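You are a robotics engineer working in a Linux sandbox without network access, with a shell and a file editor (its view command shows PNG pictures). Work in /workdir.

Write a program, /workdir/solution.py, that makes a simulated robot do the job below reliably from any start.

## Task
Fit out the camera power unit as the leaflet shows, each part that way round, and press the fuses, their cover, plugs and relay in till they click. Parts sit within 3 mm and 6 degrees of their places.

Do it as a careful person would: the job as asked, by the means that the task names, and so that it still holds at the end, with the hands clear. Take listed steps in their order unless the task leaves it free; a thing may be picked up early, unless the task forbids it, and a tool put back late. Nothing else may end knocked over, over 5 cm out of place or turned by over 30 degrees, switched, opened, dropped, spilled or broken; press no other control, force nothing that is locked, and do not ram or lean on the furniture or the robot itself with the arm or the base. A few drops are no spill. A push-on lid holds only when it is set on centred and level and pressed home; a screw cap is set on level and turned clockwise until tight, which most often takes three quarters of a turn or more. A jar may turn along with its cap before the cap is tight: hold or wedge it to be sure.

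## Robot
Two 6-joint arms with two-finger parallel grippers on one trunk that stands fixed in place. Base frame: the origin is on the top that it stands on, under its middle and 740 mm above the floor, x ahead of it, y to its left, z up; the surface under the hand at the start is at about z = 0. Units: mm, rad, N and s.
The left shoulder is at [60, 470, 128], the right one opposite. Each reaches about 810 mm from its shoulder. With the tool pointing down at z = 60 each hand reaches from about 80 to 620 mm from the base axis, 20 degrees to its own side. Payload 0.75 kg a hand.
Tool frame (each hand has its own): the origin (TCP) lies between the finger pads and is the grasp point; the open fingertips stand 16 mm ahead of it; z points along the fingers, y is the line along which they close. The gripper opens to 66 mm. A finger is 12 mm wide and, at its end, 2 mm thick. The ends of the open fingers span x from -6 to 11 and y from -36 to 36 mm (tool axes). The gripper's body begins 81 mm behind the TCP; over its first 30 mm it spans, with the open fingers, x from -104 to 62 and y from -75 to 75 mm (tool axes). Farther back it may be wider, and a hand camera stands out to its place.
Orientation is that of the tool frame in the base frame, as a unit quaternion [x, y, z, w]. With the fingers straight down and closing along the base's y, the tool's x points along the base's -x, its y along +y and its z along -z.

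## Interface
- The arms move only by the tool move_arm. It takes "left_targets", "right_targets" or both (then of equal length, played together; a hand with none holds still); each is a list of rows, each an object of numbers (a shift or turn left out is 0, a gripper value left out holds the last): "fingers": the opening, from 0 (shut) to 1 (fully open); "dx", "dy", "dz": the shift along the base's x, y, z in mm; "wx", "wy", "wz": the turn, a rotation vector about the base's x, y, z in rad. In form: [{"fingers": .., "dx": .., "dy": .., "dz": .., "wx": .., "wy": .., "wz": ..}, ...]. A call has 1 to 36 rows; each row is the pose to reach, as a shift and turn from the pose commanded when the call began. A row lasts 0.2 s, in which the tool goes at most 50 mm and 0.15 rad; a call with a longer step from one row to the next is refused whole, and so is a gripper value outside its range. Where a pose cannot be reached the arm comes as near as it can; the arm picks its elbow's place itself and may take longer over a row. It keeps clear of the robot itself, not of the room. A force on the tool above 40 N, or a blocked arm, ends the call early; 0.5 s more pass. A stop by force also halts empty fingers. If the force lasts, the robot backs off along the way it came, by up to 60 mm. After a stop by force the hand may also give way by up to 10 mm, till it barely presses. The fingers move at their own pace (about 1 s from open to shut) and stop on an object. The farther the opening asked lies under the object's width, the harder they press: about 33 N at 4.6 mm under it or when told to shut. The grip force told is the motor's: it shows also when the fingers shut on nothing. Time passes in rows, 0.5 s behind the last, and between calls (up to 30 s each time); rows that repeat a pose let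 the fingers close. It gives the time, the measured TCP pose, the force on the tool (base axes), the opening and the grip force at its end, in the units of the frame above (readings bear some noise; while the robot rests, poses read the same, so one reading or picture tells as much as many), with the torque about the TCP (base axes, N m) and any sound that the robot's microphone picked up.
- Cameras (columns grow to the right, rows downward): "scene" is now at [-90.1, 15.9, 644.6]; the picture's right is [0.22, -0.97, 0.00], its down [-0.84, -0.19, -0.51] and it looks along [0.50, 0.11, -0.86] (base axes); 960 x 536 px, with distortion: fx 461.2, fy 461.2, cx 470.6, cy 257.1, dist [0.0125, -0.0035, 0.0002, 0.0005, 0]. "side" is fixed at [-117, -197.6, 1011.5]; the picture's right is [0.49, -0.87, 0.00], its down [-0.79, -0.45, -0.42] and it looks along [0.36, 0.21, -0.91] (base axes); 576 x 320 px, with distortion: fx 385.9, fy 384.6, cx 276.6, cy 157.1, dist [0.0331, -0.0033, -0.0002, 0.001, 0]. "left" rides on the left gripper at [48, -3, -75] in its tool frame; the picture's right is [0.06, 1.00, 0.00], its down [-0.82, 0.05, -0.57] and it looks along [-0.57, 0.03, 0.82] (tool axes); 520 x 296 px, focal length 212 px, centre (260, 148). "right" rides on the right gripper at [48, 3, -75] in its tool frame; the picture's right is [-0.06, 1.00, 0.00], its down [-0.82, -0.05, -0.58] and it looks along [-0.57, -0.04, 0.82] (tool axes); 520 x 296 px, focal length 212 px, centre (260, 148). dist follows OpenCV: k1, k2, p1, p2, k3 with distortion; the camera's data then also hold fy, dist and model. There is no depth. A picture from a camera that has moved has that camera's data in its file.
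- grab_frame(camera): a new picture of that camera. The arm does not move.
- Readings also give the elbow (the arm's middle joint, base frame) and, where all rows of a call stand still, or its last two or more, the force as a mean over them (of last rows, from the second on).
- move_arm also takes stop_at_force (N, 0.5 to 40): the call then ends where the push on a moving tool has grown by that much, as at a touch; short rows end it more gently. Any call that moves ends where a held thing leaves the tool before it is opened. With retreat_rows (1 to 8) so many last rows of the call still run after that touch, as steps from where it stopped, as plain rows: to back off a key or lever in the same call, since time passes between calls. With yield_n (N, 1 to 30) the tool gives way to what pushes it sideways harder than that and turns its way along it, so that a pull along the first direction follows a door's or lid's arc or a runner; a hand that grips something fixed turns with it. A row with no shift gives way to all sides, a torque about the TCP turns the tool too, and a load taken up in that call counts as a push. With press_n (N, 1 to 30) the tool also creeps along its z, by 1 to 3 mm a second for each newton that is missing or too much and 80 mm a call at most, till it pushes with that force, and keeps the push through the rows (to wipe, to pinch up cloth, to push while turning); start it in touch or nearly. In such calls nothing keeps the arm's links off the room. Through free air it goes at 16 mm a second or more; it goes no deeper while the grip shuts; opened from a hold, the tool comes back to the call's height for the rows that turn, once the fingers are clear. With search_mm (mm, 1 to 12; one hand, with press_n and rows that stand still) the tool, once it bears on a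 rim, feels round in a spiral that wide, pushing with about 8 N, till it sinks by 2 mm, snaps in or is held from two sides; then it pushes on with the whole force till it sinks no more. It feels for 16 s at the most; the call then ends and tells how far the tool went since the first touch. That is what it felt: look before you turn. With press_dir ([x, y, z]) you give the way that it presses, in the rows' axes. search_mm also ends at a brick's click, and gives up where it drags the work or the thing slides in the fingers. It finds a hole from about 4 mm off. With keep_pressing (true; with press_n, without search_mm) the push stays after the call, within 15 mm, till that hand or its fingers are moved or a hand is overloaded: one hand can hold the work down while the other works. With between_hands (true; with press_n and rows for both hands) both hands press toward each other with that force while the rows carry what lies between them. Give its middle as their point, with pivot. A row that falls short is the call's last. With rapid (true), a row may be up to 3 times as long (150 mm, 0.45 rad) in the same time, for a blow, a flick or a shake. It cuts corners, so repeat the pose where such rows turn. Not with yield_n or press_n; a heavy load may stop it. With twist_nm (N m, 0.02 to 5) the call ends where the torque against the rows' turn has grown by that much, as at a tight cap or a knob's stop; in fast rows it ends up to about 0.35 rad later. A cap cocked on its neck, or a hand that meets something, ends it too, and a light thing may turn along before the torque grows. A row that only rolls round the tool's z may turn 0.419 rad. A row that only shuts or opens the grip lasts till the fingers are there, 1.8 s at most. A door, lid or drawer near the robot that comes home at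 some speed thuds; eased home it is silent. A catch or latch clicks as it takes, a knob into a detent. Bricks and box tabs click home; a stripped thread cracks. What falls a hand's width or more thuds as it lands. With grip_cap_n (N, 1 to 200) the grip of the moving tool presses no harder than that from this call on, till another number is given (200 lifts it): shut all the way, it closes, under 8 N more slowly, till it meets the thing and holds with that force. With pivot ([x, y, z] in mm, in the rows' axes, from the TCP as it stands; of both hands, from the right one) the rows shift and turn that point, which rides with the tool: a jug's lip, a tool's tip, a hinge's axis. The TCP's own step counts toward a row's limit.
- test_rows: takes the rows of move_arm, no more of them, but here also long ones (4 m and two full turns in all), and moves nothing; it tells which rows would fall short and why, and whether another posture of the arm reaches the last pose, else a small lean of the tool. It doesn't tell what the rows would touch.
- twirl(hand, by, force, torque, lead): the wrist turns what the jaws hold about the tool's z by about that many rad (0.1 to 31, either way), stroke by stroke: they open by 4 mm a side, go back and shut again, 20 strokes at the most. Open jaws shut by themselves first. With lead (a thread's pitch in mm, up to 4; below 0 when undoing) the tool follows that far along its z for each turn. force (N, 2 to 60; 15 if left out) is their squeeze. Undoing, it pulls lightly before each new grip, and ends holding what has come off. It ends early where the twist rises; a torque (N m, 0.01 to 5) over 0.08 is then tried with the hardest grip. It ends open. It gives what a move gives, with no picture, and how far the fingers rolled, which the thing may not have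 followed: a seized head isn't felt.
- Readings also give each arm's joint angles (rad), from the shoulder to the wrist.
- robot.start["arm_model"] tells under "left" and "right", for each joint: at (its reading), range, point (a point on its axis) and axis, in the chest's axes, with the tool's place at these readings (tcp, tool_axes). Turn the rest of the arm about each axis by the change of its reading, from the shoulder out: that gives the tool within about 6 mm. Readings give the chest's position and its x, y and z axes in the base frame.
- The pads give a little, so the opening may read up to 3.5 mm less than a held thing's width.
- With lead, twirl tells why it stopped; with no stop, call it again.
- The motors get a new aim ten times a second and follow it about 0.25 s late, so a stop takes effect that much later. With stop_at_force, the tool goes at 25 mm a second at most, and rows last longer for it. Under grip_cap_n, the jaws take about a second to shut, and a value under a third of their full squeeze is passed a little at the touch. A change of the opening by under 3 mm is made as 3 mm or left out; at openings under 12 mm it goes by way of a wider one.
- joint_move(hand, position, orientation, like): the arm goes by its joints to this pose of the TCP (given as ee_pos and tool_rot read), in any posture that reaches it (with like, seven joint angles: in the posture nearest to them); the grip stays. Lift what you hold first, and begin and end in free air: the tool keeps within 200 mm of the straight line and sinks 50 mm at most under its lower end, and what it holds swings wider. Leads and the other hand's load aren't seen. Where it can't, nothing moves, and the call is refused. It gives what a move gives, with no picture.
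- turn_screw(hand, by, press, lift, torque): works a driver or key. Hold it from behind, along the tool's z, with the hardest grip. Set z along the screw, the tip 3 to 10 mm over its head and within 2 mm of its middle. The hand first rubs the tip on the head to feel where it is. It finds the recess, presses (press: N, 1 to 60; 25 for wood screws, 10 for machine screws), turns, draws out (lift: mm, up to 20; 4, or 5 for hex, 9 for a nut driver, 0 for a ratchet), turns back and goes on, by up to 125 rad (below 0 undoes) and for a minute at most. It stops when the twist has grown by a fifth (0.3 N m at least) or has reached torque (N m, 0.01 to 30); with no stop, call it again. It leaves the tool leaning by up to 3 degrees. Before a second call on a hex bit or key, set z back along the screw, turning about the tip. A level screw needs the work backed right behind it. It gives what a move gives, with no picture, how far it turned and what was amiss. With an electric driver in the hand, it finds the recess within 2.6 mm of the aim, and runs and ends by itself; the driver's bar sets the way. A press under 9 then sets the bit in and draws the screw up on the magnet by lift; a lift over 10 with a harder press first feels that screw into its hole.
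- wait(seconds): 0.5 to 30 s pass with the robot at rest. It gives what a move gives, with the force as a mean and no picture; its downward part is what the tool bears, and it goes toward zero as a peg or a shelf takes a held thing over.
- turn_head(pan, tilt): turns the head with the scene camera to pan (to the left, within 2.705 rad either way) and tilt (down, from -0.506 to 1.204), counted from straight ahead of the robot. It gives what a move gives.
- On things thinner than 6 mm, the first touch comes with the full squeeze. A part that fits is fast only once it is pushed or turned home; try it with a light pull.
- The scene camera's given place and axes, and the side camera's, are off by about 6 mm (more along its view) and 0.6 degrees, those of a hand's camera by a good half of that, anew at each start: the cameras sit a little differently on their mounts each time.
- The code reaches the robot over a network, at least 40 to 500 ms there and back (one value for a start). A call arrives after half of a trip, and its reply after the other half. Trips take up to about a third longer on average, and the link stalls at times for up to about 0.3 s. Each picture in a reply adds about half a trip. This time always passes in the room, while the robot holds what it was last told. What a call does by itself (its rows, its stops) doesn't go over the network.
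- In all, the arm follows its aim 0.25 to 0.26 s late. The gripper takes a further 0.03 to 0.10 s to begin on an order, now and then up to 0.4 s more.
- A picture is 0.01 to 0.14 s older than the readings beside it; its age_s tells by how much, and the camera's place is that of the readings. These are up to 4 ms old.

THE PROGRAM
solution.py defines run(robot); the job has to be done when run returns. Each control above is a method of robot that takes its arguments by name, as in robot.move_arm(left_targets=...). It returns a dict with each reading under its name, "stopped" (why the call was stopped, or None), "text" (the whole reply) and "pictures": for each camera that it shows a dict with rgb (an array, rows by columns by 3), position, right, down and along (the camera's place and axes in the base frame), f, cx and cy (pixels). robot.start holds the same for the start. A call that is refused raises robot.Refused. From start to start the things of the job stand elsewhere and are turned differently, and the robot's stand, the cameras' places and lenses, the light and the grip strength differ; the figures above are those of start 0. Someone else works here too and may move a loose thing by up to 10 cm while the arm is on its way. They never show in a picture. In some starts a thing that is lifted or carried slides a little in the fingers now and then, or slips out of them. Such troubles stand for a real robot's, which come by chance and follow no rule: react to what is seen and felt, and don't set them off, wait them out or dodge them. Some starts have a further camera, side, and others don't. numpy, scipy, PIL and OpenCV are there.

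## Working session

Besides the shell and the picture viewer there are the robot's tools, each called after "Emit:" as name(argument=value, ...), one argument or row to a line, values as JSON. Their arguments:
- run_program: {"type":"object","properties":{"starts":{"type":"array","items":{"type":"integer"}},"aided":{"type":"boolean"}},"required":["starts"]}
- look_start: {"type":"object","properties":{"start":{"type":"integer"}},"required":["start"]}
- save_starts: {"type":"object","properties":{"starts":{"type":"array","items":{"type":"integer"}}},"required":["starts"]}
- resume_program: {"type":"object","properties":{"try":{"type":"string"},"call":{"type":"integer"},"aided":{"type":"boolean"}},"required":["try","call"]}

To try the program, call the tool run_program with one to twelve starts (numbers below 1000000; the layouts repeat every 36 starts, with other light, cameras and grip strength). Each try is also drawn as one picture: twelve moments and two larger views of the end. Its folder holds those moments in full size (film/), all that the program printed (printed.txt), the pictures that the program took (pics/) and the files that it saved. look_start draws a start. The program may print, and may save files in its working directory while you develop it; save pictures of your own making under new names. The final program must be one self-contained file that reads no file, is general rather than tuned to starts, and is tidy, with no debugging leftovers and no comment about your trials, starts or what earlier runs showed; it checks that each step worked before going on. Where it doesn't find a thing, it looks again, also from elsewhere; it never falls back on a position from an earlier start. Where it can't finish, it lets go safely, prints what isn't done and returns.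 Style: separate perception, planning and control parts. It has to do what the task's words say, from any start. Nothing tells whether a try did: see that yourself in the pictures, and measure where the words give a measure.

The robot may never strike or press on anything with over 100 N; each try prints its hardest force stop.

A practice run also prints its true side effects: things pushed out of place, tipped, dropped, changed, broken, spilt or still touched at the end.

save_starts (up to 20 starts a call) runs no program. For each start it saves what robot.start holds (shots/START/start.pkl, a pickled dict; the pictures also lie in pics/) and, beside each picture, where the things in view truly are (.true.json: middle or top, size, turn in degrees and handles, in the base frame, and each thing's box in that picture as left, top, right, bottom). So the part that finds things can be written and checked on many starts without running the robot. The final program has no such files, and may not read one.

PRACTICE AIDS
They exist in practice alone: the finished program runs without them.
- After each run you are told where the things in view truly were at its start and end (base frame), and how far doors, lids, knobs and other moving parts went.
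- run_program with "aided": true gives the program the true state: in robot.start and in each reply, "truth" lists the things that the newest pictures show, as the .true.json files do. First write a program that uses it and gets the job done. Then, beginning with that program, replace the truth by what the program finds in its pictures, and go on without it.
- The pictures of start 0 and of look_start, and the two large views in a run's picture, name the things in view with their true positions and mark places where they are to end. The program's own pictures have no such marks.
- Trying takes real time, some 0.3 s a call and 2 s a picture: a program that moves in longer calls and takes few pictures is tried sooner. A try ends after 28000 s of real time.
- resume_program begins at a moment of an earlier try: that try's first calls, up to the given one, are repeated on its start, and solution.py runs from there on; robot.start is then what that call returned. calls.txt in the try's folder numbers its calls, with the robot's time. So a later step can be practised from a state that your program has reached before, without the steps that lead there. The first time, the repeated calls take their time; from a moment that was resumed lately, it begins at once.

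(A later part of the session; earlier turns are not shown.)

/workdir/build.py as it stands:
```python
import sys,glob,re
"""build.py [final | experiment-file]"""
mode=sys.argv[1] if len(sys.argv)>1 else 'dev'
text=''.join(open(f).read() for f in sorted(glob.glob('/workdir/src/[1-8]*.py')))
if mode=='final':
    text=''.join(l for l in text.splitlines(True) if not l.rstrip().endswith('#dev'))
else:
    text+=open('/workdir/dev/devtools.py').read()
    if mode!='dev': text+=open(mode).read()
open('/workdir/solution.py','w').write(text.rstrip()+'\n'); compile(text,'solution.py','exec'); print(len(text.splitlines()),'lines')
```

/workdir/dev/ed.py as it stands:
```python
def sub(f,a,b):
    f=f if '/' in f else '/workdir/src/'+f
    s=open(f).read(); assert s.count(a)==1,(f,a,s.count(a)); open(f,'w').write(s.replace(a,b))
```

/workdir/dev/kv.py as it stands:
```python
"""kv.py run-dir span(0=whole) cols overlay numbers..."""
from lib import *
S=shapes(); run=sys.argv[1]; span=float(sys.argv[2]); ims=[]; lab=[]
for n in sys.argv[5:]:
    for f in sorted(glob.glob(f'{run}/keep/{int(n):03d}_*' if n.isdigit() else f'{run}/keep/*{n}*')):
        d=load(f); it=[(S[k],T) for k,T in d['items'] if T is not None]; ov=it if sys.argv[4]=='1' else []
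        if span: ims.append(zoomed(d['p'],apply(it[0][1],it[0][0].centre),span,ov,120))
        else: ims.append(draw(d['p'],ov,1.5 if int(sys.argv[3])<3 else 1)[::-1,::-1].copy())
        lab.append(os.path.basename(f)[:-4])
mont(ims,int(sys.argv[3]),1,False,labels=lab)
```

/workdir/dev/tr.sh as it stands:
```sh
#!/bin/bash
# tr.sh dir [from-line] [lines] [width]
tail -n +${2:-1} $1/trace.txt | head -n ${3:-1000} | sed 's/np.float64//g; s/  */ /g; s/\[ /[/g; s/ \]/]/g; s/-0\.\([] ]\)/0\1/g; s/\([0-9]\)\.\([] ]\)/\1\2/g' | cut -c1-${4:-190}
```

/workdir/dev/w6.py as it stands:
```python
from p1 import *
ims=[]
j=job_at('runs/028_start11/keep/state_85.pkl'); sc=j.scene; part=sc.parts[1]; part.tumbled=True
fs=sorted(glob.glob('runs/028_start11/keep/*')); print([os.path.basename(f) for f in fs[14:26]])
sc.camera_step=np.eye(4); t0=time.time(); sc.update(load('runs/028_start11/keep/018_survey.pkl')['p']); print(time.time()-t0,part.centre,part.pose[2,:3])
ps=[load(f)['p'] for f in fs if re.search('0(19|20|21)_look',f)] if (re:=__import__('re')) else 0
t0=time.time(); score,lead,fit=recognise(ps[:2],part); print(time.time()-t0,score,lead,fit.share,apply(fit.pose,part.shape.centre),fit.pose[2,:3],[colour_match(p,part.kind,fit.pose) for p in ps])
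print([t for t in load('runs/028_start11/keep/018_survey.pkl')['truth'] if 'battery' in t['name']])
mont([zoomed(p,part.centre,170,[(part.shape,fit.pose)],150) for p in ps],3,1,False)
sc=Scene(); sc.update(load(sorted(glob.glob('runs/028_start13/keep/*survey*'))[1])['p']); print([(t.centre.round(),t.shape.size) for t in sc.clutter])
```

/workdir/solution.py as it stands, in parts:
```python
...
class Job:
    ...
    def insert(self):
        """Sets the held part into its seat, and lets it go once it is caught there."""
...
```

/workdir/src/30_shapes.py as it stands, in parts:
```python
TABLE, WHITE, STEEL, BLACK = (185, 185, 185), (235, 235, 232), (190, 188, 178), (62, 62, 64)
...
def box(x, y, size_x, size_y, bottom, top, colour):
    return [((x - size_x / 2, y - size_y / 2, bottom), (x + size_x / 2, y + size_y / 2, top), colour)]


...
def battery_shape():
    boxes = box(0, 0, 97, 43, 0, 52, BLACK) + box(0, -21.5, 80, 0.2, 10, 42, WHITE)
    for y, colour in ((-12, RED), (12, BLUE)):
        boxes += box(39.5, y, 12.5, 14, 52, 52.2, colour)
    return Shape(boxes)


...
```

View /workdir/view/a.png

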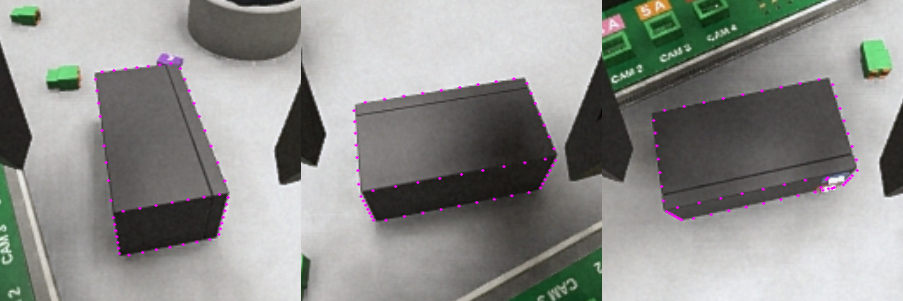

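```bash
cd /workdir && python3 - <<'E'
import sys; sys.path.insert(0,'/workdir/dev')
from ed import sub
sub('30_shapes.py','''    boxes = box(0, 0, 97, 43, 0, 52, BLACK) + box(0, -21.5, 80, 0.2, 10, 42, WHITE)
''','''    boxes = box(0, 0, 97, 43, 0, 52, BLACK) + box(0, -21.5, 80, 0.2, 10, 42, WHITE) + box(0, 0, 97.1, 43.1, 43.8, 44.6, (15, 15, 15))
''')
E
python3 dev/w6.py 2>&1 | sed -n 5p | cut -c1-200; python3 build.py dev && python3 -c "import ast;ast.parse(open('solution.py').read())" && (python3 -m pyflakes solution.py 2>&1 | head)
```

```text
2.7938072681427 0.8182034492492676 0.051025062799453735 0.8611111111111112 [139.39 108.38  21.61] [-0.    1.    0.01] [0.6706805564733092, 0.5662528970514608, 0.6624871252226839]
2313 lines
python3.13: No module named pyflakes
```

Emit:
run_program(
  starts=[11,13,7,2,0,5,6,8,9,10,12,15],
  aided=true,
)

```text
start 11: the program ran to its end; ended at 1161 s after 463 calls; force stops 1, the hardest at 40 N; side effects: none; picture: runs/029_start11/film.png
truly, at the start (base frame, mm): supply module middle [233.0, 350.0, 17.0], turned -120.0 degrees; backup battery middle [134.0, 157.0, 26.0], turned -129.0 degrees; purple fuse middle [87.0, 21.0, 3.0], turned 41.0 degrees; pink fuse middle [472.0, -4.0, 3.0], turned 114.0 degrees; orange fuse middle [277.0, -186.0, 9.0], turned -155.0 degrees; red fuse middle [399.0, -217.0, 3.0], turned -33.0 degrees; output plug middle [168.0, 7.0, 6.0], turned -111.0 degrees; output plug middle [74.0, -129.0, 6.0], turned 19.0 degrees; output plug middle [175.0, -96.0, 6.0], turned -123.0 degrees; output plug middle [444.0, -59.0, 6.0], turned 20.0 degrees; blue relay middle [278.0, -282.0, 14.0], turned -146.0 degrees; fuse cover middle [540.0, 360.0, 14.0], turned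 163.0 degrees; fuse stand middle [278.0, -145.0, 8.0], turned -90.0 degrees; power unit chassis middle [313.0, 100.0, 11.0], turned -90.0 degrees; leaflet middle [613.0, 93.0, 133.0], turned -92.0 degrees; sealing ring middle [380.0, -376.0, 18.0], turned -90.0 degrees
truly, at the end (base frame, mm): supply module middle [370.0, 160.0, 23.0], turned -90.0 degrees; backup battery middle [368.0, 41.0, 32.0], turned -90.0 degrees; purple fuse middle [297.0, 191.0, 22.0], turned -90.0 degrees; pink fuse middle [268.0, 73.0, 12.0], turned -179.0 degrees; orange fuse middle [277.0, -186.0, 9.0], turned -155.0 degrees; red fuse middle [399.0, -217.0, 3.0], turned -33.0 degrees; output plug middle [168.0, 7.0, 6.0], turned -111.0 degrees; output plug middle [74.0, -129.0, 6.0], turned 19.0 degrees; output plug middle [175.0, -96.0, 6.0], turned -123.0 degrees; output plug middle [444.0, -59.0, 6.0], turned 20.0 degrees; blue relay middle [278.0, -282.0, 14.0], turned -146.0 degrees; fuse cover middle [540.0, 360.0, 14.0], turned 163.0 degrees; power board middle [296.0, -464.0, 21.0], turned -90.0 degrees; diode ring middle [380.0, -464.0, 19.0], turned -90.0 degrees; sensor board middle [296.0, -376.0, 23.0], turned -90.0 degrees; ribbed parts board middle [338.0, -420.0, 8.0], turned -90.0 degrees
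Not done: pink fuse, orange fuse, red fuse, fuse cover, plug, plug, plug, plug, relay

start 13: the program ran to its end; ended at 125 s after 32 calls; force stops 0; side effects: none; picture: runs/029_start13/film.png
truly, at the start (base frame, mm): supply module middle [45.0, 310.0, 17.0], turned -86.0 degrees; backup battery middle [272.0, 303.0, 26.0], turned -18.0 degrees; purple fuse middle [160.0, -237.0, 3.0], turned 150.0 degrees; pink fuse middle [210.0, -183.0, 3.0], turned 90.0 degrees; orange fuse middle [138.0, -32.0, 3.0], turned -165.0 degrees; red fuse middle [220.0, -134.0, 3.0], turned 26.0 degrees; output plug middle [158.0, 13.0, 6.0], turned -115.0 degrees; output plug middle [443.0, 9.0, 6.0], turned 27.0 degrees; output plug middle [80.0, -72.0, 6.0], turned 43.0 degrees; output plug middle [381.0, -59.0, 9.0], turned 69.0 degrees; blue relay middle [374.0, 278.0, 14.0], turned -84.0 degrees; fuse cover middle [412.0, 380.0, 14.0], turned -157.0 degrees; fuse stand middle [315.0, -131.0, 8.0], turned -92.0 degrees; power unit chassis middle [313.0, 100.0, 11.0], turned -90.0 degrees; sensor board middle [296.0, -376.0, 23.0], turned -90.0 degrees; sealing ring middle [380.0, -376.0, 18.0], turned -90.0 degrees
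truly, at the end (base frame, mm): supply module middle [45.0, 310.0, 17.0], turned -86.0 degrees; backup battery middle [272.0, 303.0, 26.0], turned -18.0 degrees; purple fuse middle [160.0, -237.0, 3.0], turned 150.0 degrees; pink fuse middle [210.0, -183.0, 3.0], turned 90.0 degrees; orange fuse middle [138.0, -32.0, 3.0], turned -165.0 degrees; red fuse middle [220.0, -134.0, 3.0], turned 26.0 degrees; output plug middle [158.0, 13.0, 6.0], turned -115.0 degrees; output plug middle [443.0, 9.0, 6.0], turned 27.0 degrees; output plug middle [80.0, -72.0, 6.0], turned 43.0 degrees; output plug middle [381.0, -59.0, 9.0], turned 69.0 degrees; blue relay middle [374.0, 278.0, 14.0], turned -84.0 degrees; fuse cover middle [412.0, 380.0, 14.0], turned -157.0 degrees; power board middle [296.0, -464.0, 21.0], turned -90.0 degrees; diode ring middle [380.0, -464.0, 19.0], turned -90.0 degrees; sensor board middle [296.0, -376.0, 23.0], turned -90.0 degrees; ribbed parts board middle [338.0, -420.0, 8.0], turned -90.0 degrees
Not done: supply, battery, purple fuse, pink fuse, orange fuse, red fuse, fuse cover, plug, plug, plug, plug, relay

start 7: the program ran to its end; ended at 2056 s after 840 calls; force stops 0; side effects: none; picture: runs/029_start7/film.png
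truly, at the start (base frame, mm): supply module middle [120.0, 273.0, 17.0], turned -107.0 degrees; backup battery middle [418.0, 314.0, 26.0], turned 23.0 degrees; purple fuse middle [318.0, -47.0, 3.0], turned -178.0 degrees; pink fuse middle [367.0, -101.0, 3.0], turned 95.0 degrees; orange fuse middle [191.0, -191.0, 3.0], turned 163.0 degrees; red fuse middle [192.0, -317.0, 3.0], turned -138.0 degrees; output plug middle [419.0, -73.0, 6.0], turned 25.0 degrees; output plug middle [371.0, -62.0, 6.0], turned -26.0 degrees; output plug middle [127.0, -70.0, 6.0], turned 47.0 degrees; output plug middle [265.0, -96.0, 12.0], turned 70.0 degrees; blue relay middle [132.0, -234.0, 14.0], turned -174.0 degrees; fuse cover middle [311.0, 426.0, 14.0], turned -41.0 degrees; power unit chassis middle [313.0, 100.0, 11.0], turned -90.0 degrees; fuse stand middle [258.0, -150.0, 8.0], turned -88.0 degrees; sensor board middle [296.0, -376.0, 23.0], turned -90.0 degrees; sealing ring middle [380.0, -376.0, 18.0], turned -90.0 degrees
truly, at the end (base frame, mm): supply module middle [370.0, 160.0, 23.0], turned -90.0 degrees; backup battery middle [370.0, 41.0, 32.0], turned -90.0 degrees; purple fuse middle [297.0, 191.0, 22.0], turned -90.0 degrees; pink fuse middle [297.0, 157.0, 22.0], turned -90.0 degrees; orange fuse middle [297.0, 123.0, 22.0], turned -90.0 degrees; red fuse middle [297.0, 89.0, 22.0], turned -89.0 degrees; output plug middle [247.0, 191.0, 24.0], turned 90.0 degrees; output plug middle [247.0, 157.0, 24.0], turned 89.0 degrees; output plug middle [247.0, 123.0, 24.0], turned 90.0 degrees; output plug middle [247.0, 89.0, 24.0], turned 89.0 degrees; blue relay middle [283.0, 24.0, 31.0], turned 180.0 degrees; fuse cover middle [297.0, 140.0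, 24.0], turned 90.0 degrees; power board middle [296.0, -464.0, 21.0], turned -90.0 degrees; diode ring middle [380.0, -464.0, 19.0], turned -90.0 degrees; sensor board middle [296.0, -376.0, 23.0], turned -90.0 degrees; ribbed parts board middle [338.0, -420.0, 8.0], turned -90.0 degrees
All parts are fitted.

start 2: the program ran to its end; ended at 2122 s after 924 calls; force stops 0; side effects: none; picture: runs/029_start2/film.png
truly, at the start (base frame, mm): supply module middle [238.0, 414.0, 17.0], turned 153.0 degrees; backup battery middle [360.0, 402.0, 26.0], turned -67.0 degrees; purple fuse middle [340.0, -56.0, 6.0], turned 20.0 degrees; pink fuse middle [316.0, -184.0, 3.0], turned 64.0 degrees; orange fuse middle [374.0, 32.0, 3.0], turned -1.0 degrees; red fuse middle [139.0, 158.0, 3.0], turned 98.0 degrees; output plug middle [83.0, -70.0, 6.0], turned 88.0 degrees; output plug middle [70.0, 78.0, 6.0], turned 108.0 degrees; output plug middle [116.0, 258.0, 6.0], turned 17.0 degrees; output plug middle [75.0, 143.0, 6.0], turned -1.0 degrees; blue relay middle [378.0, -122.0, 14.0], turned 174.0 degrees; fuse cover middle [515.0, 535.0, 14.0], turned 142.0 degrees; diode ring middle [380.0, -364.0, 19.0], turned -90.0 degrees; power board middle [296.0, -364.0, 21.0], turned -90.0 degrees; ribbed parts board middle [338.0, -320.0, 8.0], turned -90.0 degrees; tail cap middle [403.0, -655.0, 39.0], turned -78.0 degrees
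truly, at the end (base frame, mm): supply module middle [370.0, 259.0, 23.0], turned -90.0 degrees; backup battery middle [370.0, 141.0, 32.0], turned -90.0 degrees; purple fuse middle [297.0, 291.0, 22.0], turned -89.0 degrees; pink fuse middle [297.0, 257.0, 22.0], turned -90.0 degrees; orange fuse middle [297.0, 223.0, 22.0], turned -90.0 degrees; red fuse middle [297.0, 189.0, 22.0], turned -90.0 degrees; output plug middle [247.0, 257.0, 24.0], turned 90.0 degrees; output plug middle [247.0, 223.0, 24.0], turned 90.0 degrees; output plug middle [247.0, 291.0, 24.0], turned 90.0 degrees; output plug middle [247.0, 189.0, 24.0], turned 90.0 degrees; blue relay middle [283.0, 124.0, 31.0], turned 178.0 degrees; fuse cover middle [297.0, 240.0, 24.0], turned 90.0 degrees; power board middle [296.0, -364.0, 21.0], turned -90.0 degrees; diode ring middle [380.0, -364.0, 19.0], turned -90.0 degrees; ribbed parts board middle [338.0, -320.0, 8.0], turned -90.0 degrees; sensor board middle [296.0, -276.0, 23.0], turned -90.0 degrees
All parts are fitted.

start 0: the program ran to its end; ended at 656 s after 145 calls; force stops 0; side effects: none; picture: runs/029_start0/film.png
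truly, at the start (base frame, mm): supply module middle [58.0, 185.0, 17.0], turned -68.0 degrees; backup battery middle [425.0, 315.0, 26.0], turned 66.0 degrees; purple fuse middle [262.0, -303.0, 3.0], turned 141.0 degrees; pink fuse middle [158.0, -50.0, 3.0], turned -170.0 degrees; orange fuse middle [231.0, -50.0, 3.0], turned -62.0 degrees; red fuse middle [393.0, -111.0, 3.0], turned -25.0 degrees; output plug middle [449.0, 132.0, 6.0], turned 156.0 degrees; output plug middle [346.0, -159.0, 6.0], turned -103.0 degrees; output plug middle [451.0, 37.0, 6.0], turned -66.0 degrees; output plug middle [437.0, -194.0, 6.0], turned -71.0 degrees; blue relay middle [167.0, 27.0, 14.0], turned 30.0 degrees; fuse cover middle [216.0, 313.0, 14.0], turned -138.0 degrees; fuse stand middle [278.0, -145.0, 8.0], turned -90.0 degrees; power unit chassis middle [313.0, 100.0, 11.0], turned -90.0 degrees; leaflet middle [594.0, 185.0, 133.0], turned -85.0 degrees; sensor board middle [296.0, -376.0, 23.0], turned -90.0 degrees
truly, at the end (base frame, mm): supply module middle [275.0, 166.0, 37.0], turned -90.0 degrees; backup battery middle [425.0, 315.0, 26.0], turned 66.0 degrees; purple fuse middle [262.0, -303.0, 3.0], turned 141.0 degrees; pink fuse middle [158.0, -50.0, 3.0], turned -170.0 degrees; orange fuse middle [231.0, -50.0, 3.0], turned -62.0 degrees; red fuse middle [393.0, -111.0, 3.0], turned -25.0 degrees; output plug middle [449.0, 132.0, 6.0], turned 156.0 degrees; output plug middle [346.0, -159.0, 6.0], turned -103.0 degrees; output plug middle [451.0, 37.0, 6.0], turned -66.0 degrees; output plug middle [437.0, -194.0, 6.0], turned -71.0 degrees; blue relay middle [167.0, 27.0, 14.0], turned 30.0 degrees; fuse cover middle [216.0, 313.0, 14.0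], turned -138.0 degrees; power board middle [296.0, -464.0, 21.0], turned -90.0 degrees; diode ring middle [380.0, -464.0, 19.0], turned -90.0 degrees; sensor board middle [296.0, -376.0, 23.0], turned -90.0 degrees; ribbed parts board middle [338.0, -420.0, 8.0], turned -90.0 degrees
Not done: supply, battery, purple fuse, pink fuse, orange fuse, red fuse, fuse cover, plug, plug, plug, plug, relay

start 5: the program ran to its end; ended at 1979 s after 909 calls; force stops 0; side effects: none; picture: runs/029_start5/film.png
truly, at the start (base frame, mm): supply module middle [69.0, 294.0, 17.0], turned 138.0 degrees; backup battery middle [303.0, 410.0, 26.0], turned -122.0 degrees; purple fuse middle [298.0, 21.0, 9.0], turned -48.0 degrees; pink fuse middle [286.0, -111.0, 9.0], turned -175.0 degrees; orange fuse middle [101.0, 15.0, 3.0], turned 167.0 degrees; red fuse middle [450.0, -33.0, 3.0], turned -8.0 degrees; output plug middle [453.0, 380.0, 6.0], turned 34.0 degrees; output plug middle [159.0, 253.0, 6.0], turned 24.0 degrees; output plug middle [60.0, -78.0, 6.0], turned 65.0 degrees; output plug middle [425.0, 10.0, 6.0], turned 171.0 degrees; blue relay middle [470.0, 87.0, 14.0], turned 113.0 degrees; fuse cover middle [386.0, 535.0, 14.0], turned -89.0 degrees; diode ring middle [380.0, -364.0, 19.0], turned -90.0 degrees; power board middle [296.0, -364.0, 21.0], turned -90.0 degrees; ribbed parts board middle [338.0, -320.0, 8.0], turned -90.0 degrees; tail cap middle [403.0, -655.0, 39.0], turned -78.0 degrees
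truly, at the end (base frame, mm): supply module middle [369.0, 261.0, 23.0], turned -90.0 degrees; backup battery middle [369.0, 141.0, 32.0], turned -90.0 degrees; purple fuse middle [297.0, 291.0, 22.0], turned -89.0 degrees; pink fuse middle [297.0, 257.0, 22.0], turned -91.0 degrees; orange fuse middle [297.0, 223.0, 22.0], turned 89.0 degrees; red fuse middle [137.0, 117.0, 10.0], turned 1.0 degrees; output plug middle [453.0, 380.0, 6.0], turned 34.0 degrees; output plug middle [159.0, 253.0, 6.0], turned 24.0 degrees; output plug middle [60.0, -78.0, 6.0], turned 65.0 degrees; output plug middle [425.0, 10.0, 6.0], turned 171.0 degrees; blue relay middle [470.0, 87.0, 14.0], turned 113.0 degrees; fuse cover middle [386.0, 535.0, 14.0], turned -89.0 degrees; power board middle [296.0, -364.0, 21.0], turned -90.0 degrees; diode ring middle [380.0, -364.0, 19.0], turned -90.0 degrees; ribbed parts board middle [338.0, -320.0, 8.0], turned -90.0 degrees; sensor board middle [296.0, -276.0, 23.0], turned -90.0 degrees
Not done: red fuse, fuse cover, plug, plug, plug, plug, relay

start 6: the program ran to its end; ended at 2275 s after 884 calls; force stops 2, the hardest at 40 N; side effects: psu rack was pushed out of place; picture: runs/029_start6/film.png
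truly, at the start (base frame, mm): supply module middle [250.0, 323.0, 17.0], turned -51.0 degrees; backup battery middle [351.0, 295.0, 26.0], turned -85.0 degrees; purple fuse middle [82.0, -142.0, 3.0], turned -5.0 degrees; pink fuse middle [448.0, -43.0, 3.0], turned 28.0 degrees; orange fuse middle [463.0, -154.0, 3.0], turned 14.0 degrees; red fuse middle [413.0, -151.0, 3.0], turned 40.0 degrees; output plug middle [474.0, 49.0, 6.0], turned -15.0 degrees; output plug middle [371.0, -111.0, 6.0], turned 44.0 degrees; output plug middle [92.0, -246.0, 6.0], turned -101.0 degrees; output plug middle [174.0, -246.0, 6.0], turned 36.0 degrees; blue relay middle [100.0, 43.0, 14.0], turned 130.0 degrees; fuse cover middle [433.0, 457.0, 14.0], turned 14.0 degrees; fuse stand middle [278.0, -145.0, 8.0], turned -90.0 degrees; power unit chassis middle [313.0, 100.0, 11.0], turned -90.0 degrees; sealing ring middle [380.0, -376.0, 18.0], turned -90.0 degrees; sensor board middle [296.0, -376.0, 23.0], turned -90.0 degrees
truly, at the end (base frame, mm): supply module middle [148.0, 10.0, 24.0], turned -34.0 degrees; backup battery middle [249.0, -55.0, 33.0], turned -33.0 degrees; purple fuse middle [83.0, -34.0, 26.0], turned -33.0 degrees; pink fuse middle [111.0, -52.0, 25.0], turned -34.0 degrees; orange fuse middle [140.0, -71.0, 25.0], turned -33.0 degrees; red fuse middle [169.0, -89.0, 25.0], turned -34.0 degrees; output plug middle [474.0, 49.0, 6.0], turned -15.0 degrees; output plug middle [371.0, -111.0, 6.0], turned 44.0 degrees; output plug middle [-5.0, -209.0, 6.0], turned -126.0 degrees; output plug middle [12.0, -217.0, 6.0], turned -36.0 degrees; blue relay middle [45.0, 128.0, 14.0], turned -175.0 degrees; fuse cover middle [126.0, -61.0, 27.0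], turned -33.0 degrees; power board middle [296.0, -464.0, 21.0], turned -90.0 degrees; diode ring middle [380.0, -464.0, 19.0], turned -90.0 degrees; sensor board middle [296.0, -376.0, 23.0], turned -90.0 degrees; ribbed parts board middle [338.0, -420.0, 8.0], turned -90.0 degrees
Not done: fuse cover, plug, plug, plug, plug, relay

start 8: the program ran to its end; ended at 1834 s after 827 calls; force stops 0; side effects: none; picture: runs/029_start8/film.png
truly, at the start (base frame, mm): supply module middle [174.0, 308.0, 17.0], turned 161.0 degrees; backup battery middle [255.0, 427.0, 26.0], turned -123.0 degrees; purple fuse middle [138.0, -20.0, 3.0], turned 97.0 degrees; pink fuse middle [305.0, -275.0, 3.0], turned -3.0 degrees; orange fuse middle [375.0, -215.0, 3.0], turned -73.0 degrees; red fuse middle [175.0, 37.0, 3.0], turned 43.0 degrees; output plug middle [188.0, -216.0, 6.0], turned -170.0 degrees; output plug middle [447.0, -66.0, 6.0], turned 94.0 degrees; output plug middle [455.0, -122.0, 6.0], turned -26.0 degrees; output plug middle [495.0, 87.0, 6.0], turned 19.0 degrees; blue relay middle [371.0, -296.0, 14.0], turned 68.0 degrees; fuse cover middle [478.0, 260.0, 14.0], turned 99.0 degrees; fuse stand middle [278.0, -145.0, 8.0], turned -90.0 degrees; sealing ring middle [380.0, -376.0, 18.0], turned -90.0 degrees; sensor board middle [296.0, -376.0, 23.0], turned -90.0 degrees; power unit chassis middle [313.0, 100.0, 11.0], turned -90.0 degrees
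truly, at the end (base frame, mm): supply module middle [370.0, 160.0, 23.0], turned -90.0 degrees; backup battery middle [369.0, 40.0, 32.0], turned -90.0 degrees; purple fuse middle [297.0, 191.0, 22.0], turned -90.0 degrees; pink fuse middle [297.0, 157.0, 22.0], turned -90.0 degrees; orange fuse middle [297.0, 123.0, 22.0], turned -89.0 degrees; red fuse middle [297.0, 89.0, 22.0], turned 90.0 degrees; output plug middle [247.0, 157.0, 24.0], turned 90.0 degrees; output plug middle [247.0, 123.0, 24.0], turned 89.0 degrees; output plug middle [247.0, 191.0, 24.0], turned 89.0 degrees; output plug middle [247.0, 89.0, 24.0], turned 90.0 degrees; blue relay middle [283.0, 24.0, 31.0], turned 180.0 degrees; fuse cover middle [297.0, 140.0, 24.0], turned -90.0 degrees; power board middle [296.0, -464.0, 21.0], turned -90.0 degrees; diode ring middle [380.0, -464.0, 19.0], turned -90.0 degrees; sensor board middle [296.0, -376.0, 23.0], turned -90.0 degrees; ribbed parts board middle [338.0, -420.0, 8.0], turned -90.0 degrees
All parts are fitted.

start 9: the program ran to its end; ended at 2058 s after 817 calls; force stops 0; side effects: none; picture: runs/029_start9/film.png
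truly, at the start (base frame, mm): supply module middle [132.0, 272.0, 17.0], turned -74.0 degrees; backup battery middle [378.0, 333.0, 26.0], turned -180.0 degrees; purple fuse middle [373.0, -152.0, 3.0], turned -23.0 degrees; pink fuse middle [156.0, -173.0, 3.0], turned -95.0 degrees; orange fuse middle [490.0, -10.0, 3.0], turned 116.0 degrees; red fuse middle [135.0, -241.0, 3.0], turned 64.0 degrees; output plug middle [100.0, -82.0, 6.0], turned 68.0 degrees; output plug middle [116.0, -168.0, 6.0], turned 129.0 degrees; output plug middle [418.0, -96.0, 6.0], turned 22.0 degrees; output plug middle [370.0, -64.0, 6.0], turned 119.0 degrees; blue relay middle [340.0, -300.0, 14.0], turned 82.0 degrees; fuse cover middle [474.0, 144.0, 14.0], turned 71.0 degrees; power unit chassis middle [313.0, 100.0, 11.0], turned -90.0 degrees; fuse stand middle [278.0, -145.0, 8.0], turned -90.0 degrees; leaflet middle [631.0, 93.0, 133.0], turned -89.0 degrees; sensor board middle [296.0, -376.0, 23.0], turned -90.0 degrees
truly, at the end (base frame, mm): supply module middle [370.0, 160.0, 23.0], turned -90.0 degrees; backup battery middle [370.0, 39.0, 32.0], turned -90.0 degrees; purple fuse middle [297.0, 191.0, 22.0], turned -90.0 degrees; pink fuse middle [297.0, 157.0, 22.0], turned -90.0 degrees; orange fuse middle [297.0, 123.0, 22.0], turned -90.0 degrees; red fuse middle [297.0, 89.0, 22.0], turned 91.0 degrees; output plug middle [247.0, 89.0, 24.0], turned 90.0 degrees; output plug middle [247.0, 191.0, 24.0], turned 90.0 degrees; output plug middle [247.0, 157.0, 24.0], turned 90.0 degrees; output plug middle [247.0, 123.0, 24.0], turned 90.0 degrees; blue relay middle [283.0, 24.0, 31.0], turned 180.0 degrees; fuse cover middle [297.0, 140.0, 24.0], turned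 90.0 degrees; power board middle [296.0, -464.0, 21.0], turned -90.0 degrees; diode ring middle [380.0, -464.0, 19.0], turned -90.0 degrees; sensor board middle [296.0, -376.0, 23.0], turned -90.0 degrees; ribbed parts board middle [338.0, -420.0, 8.0], turned -90.0 degrees
All parts are fitted.

start 10: the program ran to its end; ended at 2840 s after 1062 calls; force stops 16, the hardest at 40 N; side effects: none; picture: runs/029_start10/film.png
truly, at the start (base frame, mm): supply module middle [451.0, 348.0, 17.0], turned -28.0 degrees; backup battery middle [310.0, 335.0, 26.0], turned 116.0 degrees; purple fuse middle [382.0, -112.0, 3.0], turned 133.0 degrees; pink fuse middle [172.0, 77.0, 3.0], turned -143.0 degrees; orange fuse middle [500.0, 70.0, 3.0], turned 73.0 degrees; red fuse middle [96.0, -127.0, 3.0], turned 5.0 degrees; output plug middle [392.0, -65.0, 6.0], turned -136.0 degrees; output plug middle [109.0, 75.0, 6.0], turned 72.0 degrees; output plug middle [363.0, -237.0, 6.0], turned -9.0 degrees; output plug middle [83.0, -25.0, 6.0], turned 89.0 degrees; blue relay middle [477.0, 17.0, 14.0], turned 135.0 degrees; fuse cover middle [480.0, 197.0, 14.0], turned -104.0 degrees; power unit chassis middle [313.0, 100.0, 11.0], turned -90.0 degrees; fuse stand middle [278.0, -145.0, 8.0], turned -90.0 degrees; leaflet middle [637.0, 100.0, 133.0], turned -90.0 degrees; sensor board middle [296.0, -376.0, 23.0], turned -90.0 degrees
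truly, at the end (base frame, mm): supply module middle [263.0, 187.0, 23.0], turned -88.0 degrees; backup battery middle [268.0, 68.0, 32.0], turned -88.0 degrees; purple fuse middle [190.0, 216.0, 22.0], turned -88.0 degrees; pink fuse middle [191.0, 182.0, 22.0], turned -88.0 degrees; orange fuse middle [192.0, 148.0, 22.0], turned -86.0 degrees; red fuse middle [193.0, 114.0, 22.0], turned -88.0 degrees; output plug middle [142.0, 146.0, 24.0], turned 92.0 degrees; output plug middle [141.0, 180.0, 24.0], turned 91.0 degrees; output plug middle [140.0, 214.0, 24.0], turned 92.0 degrees; output plug middle [161.0, -74.0, 6.0], turned 119.0 degrees; blue relay middle [477.0, 17.0, 14.0], turned 135.0 degrees; fuse cover middle [191.0, 165.0, 24.0], turned 93.0 degrees; power board middle [296.0, -464.0, 21.0], turned -90.0 degrees; diode ring middle [380.0, -464.0, 19.0], turned -90.0 degrees; sensor board middle [296.0, -376.0, 23.0], turned -90.0 degrees; ribbed parts board middle [338.0, -420.0, 8.0], turned -90.0 degrees
Not done: plug, plug, relay

start 12: the program ran to its end; ended at 585 s after 143 calls; force stops 0; side effects: none; picture: runs/029_start12/film.png
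truly, at the start (base frame, mm): supply module middle [113.0, 267.0, 17.0], turned 62.0 degrees; backup battery middle [335.0, 313.0, 26.0], turned -82.0 degrees; purple fuse middle [299.0, -64.0, 9.0], turned 26.0 degrees; pink fuse middle [156.0, 148.0, 3.0], turned 86.0 degrees; orange fuse middle [88.0, -131.0, 3.0], turned -118.0 degrees; red fuse middle [461.0, 121.0, 3.0], turned -90.0 degrees; output plug middle [151.0, 3.0, 6.0], turned 27.0 degrees; output plug middle [456.0, -108.0, 6.0], turned -168.0 degrees; output plug middle [118.0, -291.0, 6.0], turned 155.0 degrees; output plug middle [550.0, -159.0, 6.0], turned -7.0 degrees; blue relay middle [483.0, 54.0, 14.0], turned -15.0 degrees; fuse cover middle [443.0, 358.0, 14.0], turned -129.0 degrees; fuse stand middle [307.0, -134.0, 8.0], turned -77.0 degrees; power unit chassis middle [313.0, 100.0, 11.0], turned -90.0 degrees; leaflet middle [637.0, 100.0, 133.0], turned -90.0 degrees; sealing ring middle [380.0, -376.0, 18.0], turned -90.0 degrees
truly, at the end (base frame, mm): supply module middle [369.0, 159.0, 23.0], turned -90.0 degrees; backup battery middle [335.0, 313.0, 26.0], turned -82.0 degrees; purple fuse middle [299.0, -64.0, 9.0], turned 26.0 degrees; pink fuse middle [156.0, 148.0, 3.0], turned 86.0 degrees; orange fuse middle [84.0, -131.0, 3.0], turned -136.0 degrees; red fuse middle [461.0, 121.0, 3.0], turned -90.0 degrees; output plug middle [151.0, 3.0, 6.0], turned 27.0 degrees; output plug middle [456.0, -108.0, 6.0], turned -168.0 degrees; output plug middle [118.0, -291.0, 6.0], turned 155.0 degrees; output plug middle [550.0, -159.0, 6.0], turned -7.0 degrees; blue relay middle [483.0, 54.0, 14.0], turned -15.0 degrees; fuse cover middle [443.0, 358.0, 14.0], turned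 -129.0 degrees; power board middle [296.0, -464.0, 21.0], turned -90.0 degrees; diode ring middle [380.0, -464.0, 19.0], turned -90.0 degrees; sensor board middle [296.0, -376.0, 23.0], turned -90.0 degrees; ribbed parts board middle [338.0, -420.0, 8.0], turned -90.0 degrees
Not done: battery, purple fuse, pink fuse, orange fuse, red fuse, fuse cover, plug, plug, plug, plug, relay

start 15: the program ran to its end; ended at 373 s after 140 calls; force stops 0; side effects: none; picture: runs/029_start15/film.png
truly, at the start (base frame, mm): supply module middle [392.0, 313.0, 17.0], turned -107.0 degrees; backup battery middle [265.0, 296.0, 26.0], turned 91.0 degrees; purple fuse middle [480.0, -26.0, 3.0], turned 179.0 degrees; pink fuse middle [174.0, 83.0, 3.0], turned 146.0 degrees; orange fuse middle [365.0, -190.0, 3.0], turned 61.0 degrees; red fuse middle [127.0, 6.0, 3.0], turned -63.0 degrees; output plug middle [395.0, -78.0, 6.0], turned 174.0 degrees; output plug middle [115.0, -127.0, 6.0], turned 129.0 degrees; output plug middle [171.0, -44.0, 6.0], turned 79.0 degrees; output plug middle [469.0, 26.0, 6.0], turned 155.0 degrees; blue relay middle [180.0, -258.0, 14.0], turned -27.0 degrees; fuse cover middle [379.0, 413.0, 14.0], turned 171.0 degrees; fuse stand middle [278.0, -145.0, 8.0], turned -90.0 degrees; power unit chassis middle [313.0, 100.0, 11.0], turned -90.0 degrees; leaflet middle [614.0, 86.0, 133.0], turned -88.0 degrees; sensor board middle [296.0, -376.0, 23.0], turned -90.0 degrees
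truly, at the end (base frame, mm): supply module middle [369.0, 159.0, 23.0], turned -90.0 degrees; backup battery middle [369.0, 41.0, 32.0], turned -90.0 degrees; purple fuse middle [480.0, -26.0, 3.0], turned 179.0 degrees; pink fuse middle [174.0, 83.0, 3.0], turned 146.0 degrees; orange fuse middle [365.0, -190.0, 3.0], turned 61.0 degrees; red fuse middle [127.0, 6.0, 3.0], turned -63.0 degrees; output plug middle [395.0, -78.0, 6.0], turned 174.0 degrees; output plug middle [115.0, -127.0, 6.0], turned 129.0 degrees; output plug middle [171.0, -44.0, 6.0], turned 79.0 degrees; output plug middle [469.0, 26.0, 6.0], turned 155.0 degrees; blue relay middle [180.0, -258.0, 14.0], turned -27.0 degrees; fuse cover middle [379.0, 413.0, 14.0], turned 171.0 degrees; power board middle [296.0, -464.0, 21.0], turned -90.0 degrees; diode ring middle [380.0, -464.0, 19.0], turned -90.0 degrees; sensor board middle [296.0, -376.0, 23.0], turned -90.0 degrees; ribbed parts board middle [338.0, -420.0, 8.0], turned -90.0 degrees
Not done: battery, purple fuse, pink fuse, orange fuse, red fuse, fuse cover, plug, plug, plug, plug, relay
```

```bash
cd /workdir; for s in 11 13 0 5 6 10 12 15 7 2 8 9; do echo == $s; dev/tr.sh runs/029_start$s 1 4000 120 | grep 'TROUBLE\|SLID\|LOOSE\|VERDICT\|stopped in' | cut -d' ' -f3- | sed 's/TROUBLE/T/; s/TEXT stopped in row//; s/(the readings.*//; s/the force on the tool passed its limit//; s/\[[^]]*\]//' | awk '{k=$0; sub(/^[0-9]+ [0-9]+ /,"",k); if (k==p) {n++} else {printf "%s%s", (n?" x" n+1:"") "; ", $0; n=0}; p=k} END{print (n?" x" n+1:"")}' | cut -c1-900; done
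```

```text
== 11
; 44 7 held 51.5 SLID  ev 0.62; 44 8 T it has moved in the fingers; 50 8 held 51.5 LOOSE  ev 0.66; 207 48  10 (left hand):  at 40 N ; 207 48 T the arm was stopped on its way; 212 48 TEXT heard: thud, thud | stopped in row 27 (left hand): the held thing left the tool; 212 48 T in clearing the arm was stopped on its way; 227 53 T it is not where it seemed to be; 306 79 T it is nowhere to be seen; 318 84 T it is not where it seemed to be; 377 110 T it is nowhere to be seen; 115 T it is not where it seemed to be; 141 T it is nowhere to be seen; 146 T it is not where it seemed to be; 146 VERDICT BAD 9: pink fuse  y-89 t90; orange fuse [-20 -309 -13] y-65 t90; red fuse [102 -306 -1
== 13
; 30 2 T the arm has no free way x16; 32 2 VERDICT BAD 12: supply  y4 t0; battery [-97 263 -6] y72 t0; purple fuse [-137 -428 -19] y60 t90
== 0
; 33 5 T it is no longer there; 56 11  18 (left hand): the held thing left the tool; 56 11 T the arm was stopped on its way; 72 16 T it is not where it seemed to be x2; 88 23 T the hand's camera can't get a view; 98 28 T it is not where it seemed to be; 103 30 T the hand's camera can't get a view; 142 39 T it is not where it seemed to be; 145 39 VERDICT BAD 12: supply  y0 t30; battery [56 275 -6] y156 t0; purple fuse [-35 -494 -19] y51 t90
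== 5
; 101 23 T it is not where it seemed to be; 405 89 T it did not sit right; 108 T it did not sit right; 119 T it did not sit right; 135 T it does not find its way into its seat; 135 held 17.9 SLID  ev 0.6; 154 held 17.9 SLID  ev 0.56; 155 T it has moved in the fingers; 155 held 17.9 LOOSE  ev 0.63; 161 T it is not where it seemed to be; 166 T it is not where it seemed to be; 172 T it is no longer there; 177 T it is not where it seemed to be; 182 T it is not where it seemed to be; 194 T it is not where it seemed to be; 221 T it is nowhere to be seen; 221 VERDICT BAD 7: red fuse  y-89 t0; fuse cover [89 295 -10] y1 t0; plug [-88 -38 -18] y-66 t90
== 6
; 96 23 T it is not where it seemed to be; 137 30 T the hand met something on its way down x3; 215 52 TEXT heard: thud | stopped in row 15 (right hand): the held thing left the tool; 215 52 T the arm was stopped on its way; 131 TEXT the left tool went since the first touch:  | stopped in row 2 (left hand): it sank an; 149 T it does not find its way into its seat; 149  21 (left hand):  at 40 N ; 149 T in clearing the arm was stopped on its way; 154 T it is not where it seemed to be; 179 T it is nowhere to be seen; 185 held 33.1 LOOSE  ev 0.14; 186 T the arm has no free way; 186  11 (left hand):  at 40 N ; 186 T in clearing the arm was stopped on its way; 191 T it is not where it seemed to be; 217 T it is nowhere to be seen; 222 T it is not where it seemed to be; 248 T it is nowhere to be seen; 248 VERDICT BAD 10: purple fuse  y0 t2; pink fuse [0 0 3] y-1 t2; orange fuse [0 0 3] y0 t2
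== 10
; 84 17 TEXT the left tool went since the first touch:  | stopped in row 2 (left hand): it sank and; 199 40 held 17.9 LOOSE  ev 0.21; 201 41 held 17.9 LOOSE  ev 0.33; 142 T it is not in its seat; 147 held 14.3 LOOSE  ev 0.19; 148 held 14.3 LOOSE  ev 0.5; 149 T it has moved in the fingers; 149 held 14.3 LOOSE  ev 0.08; 158  8 (left hand):  at 40 N ; 158 TEXT the left tool went since the first touch:  | stopped in row 2 (left hand): it sank a; 161 TEXT the left tool went since the first touch:  | stopped in row 2 (left hand): it sank a; 163 T the chassis is not where it was; 177  8 (left hand):  at 40 N ; 180  6 (left hand):  at 40 N ; 183  7 (left hand):  at 40 N  x2; 185  8 (left hand):  at 40 N ; 186  7 (left hand):  at 40 N  x2; 186 TEXT the left tool went since the first touch:  | stopped in row 2 (left hand): it sank ; 187 T it does not find its way into its seat; 187 held 14.3 LOOSE
== 12
; 44 6 held 51.4 SLID  ev 0.6; 44 7 T it has moved in the fingers; 48 7 held 51.4 SLID  ev 0.54; 100 23 T it is not where it seemed to be x2; 115 29 T the arm has no free way x6; 143 39 VERDICT BAD 11: battery  y8 t0; purple fuse [2 -255 -13] y-64 t90; pink fuse [-141 -9 -19] y-4 t
== 15
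; 31 4 T it is not where it seemed to be; 102 22 T the chassis is not where it was x8; 140 29 VERDICT BAD 10: purple fuse  y89 t90; pink fuse [-123 -74 -19] y56 t90; orange fuse [68 -313 -
== 7
; 224 47 T it is not where it seemed to be; 119 TEXT the left tool went since the first touch:  | stopped in row 2 (left hand): it sank an; 136 TEXT the left tool went since the first touch:  | stopped in row 2 (left hand): it sank an; 151 TEXT the left tool went since the first touch:  | heard: snap | stopped in row 2 (left han; 151 held 14.4 LOOSE  ev 0.24; 169 TEXT the left tool went since the first touch:  | stopped in row 2 (left hand): it sank an; 186 TEXT the left tool went since the first touch:  | heard: snap | stopped in row 2 (left han; 197 VERDICT GOOD
== 2
; 34 5 T it is not where it seemed to be; 97 T it did not sit right; 144 TEXT the left tool went since the first touch:  | heard: snap | stopped in row 2 (left ha; 155 TEXT the left tool went since the first touch:  | stopped in row 2 (left hand): it sank an; 188 TEXT the left tool went since the first touch:  | heard: snap | stopped in row 2 (left han; 191 T the chassis is not where it was; 200 VERDICT GOOD
== 8
; 55 9 TEXT the left tool went since the first touch:  | stopped in row 2 (left hand): it sank and b; 81 16 held 42.6 SLID  ev 0.64; 81 17 T it has moved in the fingers; 88 17 held 42.9 LOOSE  ev 0.63; 104 23 T it is no longer there; 124 29  11 (left hand): the held thing left the tool; 124 29 T the arm was stopped on its way; 124 TEXT the left tool went since the first touch:  | stopped in row 2 (left hand): it sank an; 134 TEXT the left tool went since the first touch:  | heard: snap | stopped in row 2 (left han; 151 TEXT the left tool went since the first touch:  | stopped in row 2 (left hand): it sank a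; 166 TEXT the left tool went since the first touch:  | stopped in row 2 (left hand): it sank an; 193 VERDICT GOOD
== 9
; 32 4 T it is not where it seemed to be; 101 21 TEXT the left tool went since the first touch:  | stopped in row 2 (left hand): it sank and; 140 28 T there is no way to take it; 93 T it is no longer there; 111 TEXT the left tool went since the first touch:  | heard: snap | stopped in row 2 (left han; 128 TEXT the left tool went since the first touch:  | stopped in row 2 (left hand): it sank a; 146 TEXT the left tool went since the first touch:  | stopped in row 2 (left hand): it sank an; 191 VERDICT GOOD
```

```bash
cd /workdir && dev/tr.sh runs/029_start15 1 4000 150 | grep -v spotted | sed -n 44,64p; python3 dev/kv.py runs/029_start15 0 2 1 21 20 >/dev/null; ls runs/029_start15/keep | sed -n 20,26p | tr '\n' ' '
```

```text
 296 87 21 chassis 0.94 30 [-0.3 0.3 -0.2 0.2 0 0.1]
 296 87 21 off seat [1.4 0.9 16.2 -0.1 -0.3 0.2] [2.4 -3.2 2.3] TRUE [2.9 3 19.9] y-89 t1
 301 91 21 lined up 10.5 [-0.9 0.1 11.2 0 0.1 -0.1]
 307 96 21 lowered -2.0 [-0.7 -1.1 -2.5 -0.3 0 -0.1] [2.4 -7.7 0.4]
 308 97 21 held 42.7 [0.1 0.1 -0.1 -0.1 0.4 0.1] ev 0.65
 308 97 22 chassis 0.85 29 [-1.1 -0.7 -1.9 0.1 0.2 -0.2]
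 308 97 22 off seat [0.2 -0.6 -0.3 0 -0.2 -0.1] [2.4 -7.7 0.4] TRUE [-0.1 1 0.9] y-90 t1
 317 102 22 chassis 1.0 10 [0.2 -0.6 -0.8 -0.4 0.2 -0.1]
 317 102 22 TROUBLE the chassis is not where it was
 324 105 23 chassis from the head 0.91 196 [-0.2 -0.4 0 0 0 0.1]
 328 105 23 CHECKPOINT 105 fit battery
 334 107 23 chassis 1.0 11 [0.7 -0.3 -0.2 -0.4 0.1 -0.2]
 334 107 23 TROUBLE the chassis is not where it was
 340 110 24 chassis from the head 0.91 196 [0 0 0 0 0 0]
 347 110 24 CHECKPOINT 110 fit battery
 352 112 24 chassis 1.0 10 [0.4 -0.2 -0.8 -0.4 0.1 -0.2]
 352 112 24 TROUBLE the chassis is not where it was
 358 115 25 chassis from the head 0.9 195 [0 0 0 0 0 0]
 363 115 25 CHECKPOINT 115 fit battery
 369 117 25 chassis 1.0 8 [0.6 -0.2 -0.7 -0.4 0.1 -0.2]
 369 117 25 TROUBLE the chassis is not where it was
020_held_battery.pkl 021_held_battery.pkl 022_held_battery.pkl 023_survey.pkl 024_survey.pkl 025_survey.pkl 026_survey.pkl 
```

```bash
cd /workdir && dev/tr.sh runs/029_start12 1 4000 170 | grep -v 'spotted\|chassis ' | sed -n 4,24p;  dev/tr.sh runs/029_start12 1 4000 170 | grep -v 'spotted\|chassis ' | awk '$2>=88 && $2<=122'
```

```text
 110 32 2 located supply left score 0.45 lead 0.21 tint 0.61 0.67 147 [122.3 266.2 18] [0 0 1] was [122.2 267.6 16.8]
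 111 32 4 pick supply left cost 0.6 gap 65.4 depth 18.0 width 51.4 [0.1 0.2 -1] 
 119 35 4 above 0.98 [-0.2 -0.2 -0.8 0.3 -0.1 0.2] ev 0.68
 123 38 5 down -0.7 [-0.9 -0.7 -0.5 0.3 -0.1 0.2] [0.4 -2 7.6]
 124 39 5 shut 51.7 [-0.9 -0.7 -0.8 0.3 -0.1 0]
 128 41 5 held 51.7 [0.1 0 -0.5 -0.1 0.1 0] ev 0.61
 145 43 6 CHECKPOINT 43 insert supply
 152 44 6 held 51.4 SLID [-1.2 0.1 3.7 -0.1 -1.7 0] ev 0.6
 152 44 7 off seat [-1.5 -1 22.7 1.4 0 0.2] [0.9 -0.7 4.6] TRUE [-1.1 -1.1 22.2] y-90 t2
 152 44 7 TROUBLE it has moved in the fingers
 174 48 7 held 51.4 SLID [-1.6 0 3.3 0 -1.3 -0.1] ev 0.54
 208 57 9 CHECKPOINT 57 fit supply
 239 63 10 located supply left score 0.26 lead 0.06 tint 0.65 0.51 109 [139.9 -125.9 18.8] [0 0 1] was [141.3 -125.3 16.8]
 245 65 10 located supply left score 0.3 lead 0.11 tint 0.76 0.53 183 [139.7 -125.5 19.3] [0 0.1 1] was [141.3 -125.3 16.8]
 245 65 13 pick supply left cost 0.91 gap 65.4 depth 18.0 width 51.4 [-0.2 -0.2 -1] 
 253 68 13 above 0.86 [-1 1.4 0.2 0.5 2 -0.8] ev 0.64
 256 71 14 down -0.7 [-1 2.1 -2.5 0.1 0 -0.3] [-0.3 -3.2 3.4]
 257 72 14 shut 51.7 [-1 2.1 -3.5 0.1 0.3 0]
 261 74 14 held 51.7 [-0.6 0 -1.3 0.1 -0.8 -0.3] ev 0.6
 269 75 15 CHECKPOINT 75 insert supply
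 270 76 15 held 51.7 [0.1 0 0 0 0.3 0.1] ev 0.6
 295 91 18 inspect supply [-0.2 -0.7 -0.1 0 1 0.2] ev [78 78 78 1] TRUE [-0.1 -1.1 0.2] y-90 t0
 295 91 19 CHECKPOINT 91 fit battery
 319 98 20 located battery left score 0.34 lead 0.05 tint 0.72 0.4 52 [346.4 314.2 25.1] [0 0 1] was [344.8 315.2 26.1]
 324 100 20 located battery left score 0.35 lead 0.01 tint 0.71 0.36 75 [345.9 315.2 26.6] [0 0 1] was [344.8 315.2 26.1]
 324 100 23 TROUBLE it is not where it seemed to be
 340 104 24 CHECKPOINT 104 fit battery
 360 110 25 located battery left score 0.34 lead 0.21 tint 0.75 0.38 52 [346.6 314.6 25.8] [0 0 1] was [344.8 315.2 26.1]
 360 110 27 TROUBLE it is not where it seemed to be
 403 113 28 CHECKPOINT 113 fit battery
 440 115 29 TROUBLE the arm has no free way
 485 118 30 CHECKPOINT 118 fit battery
 545 120 31 TROUBLE the arm has no free way
```

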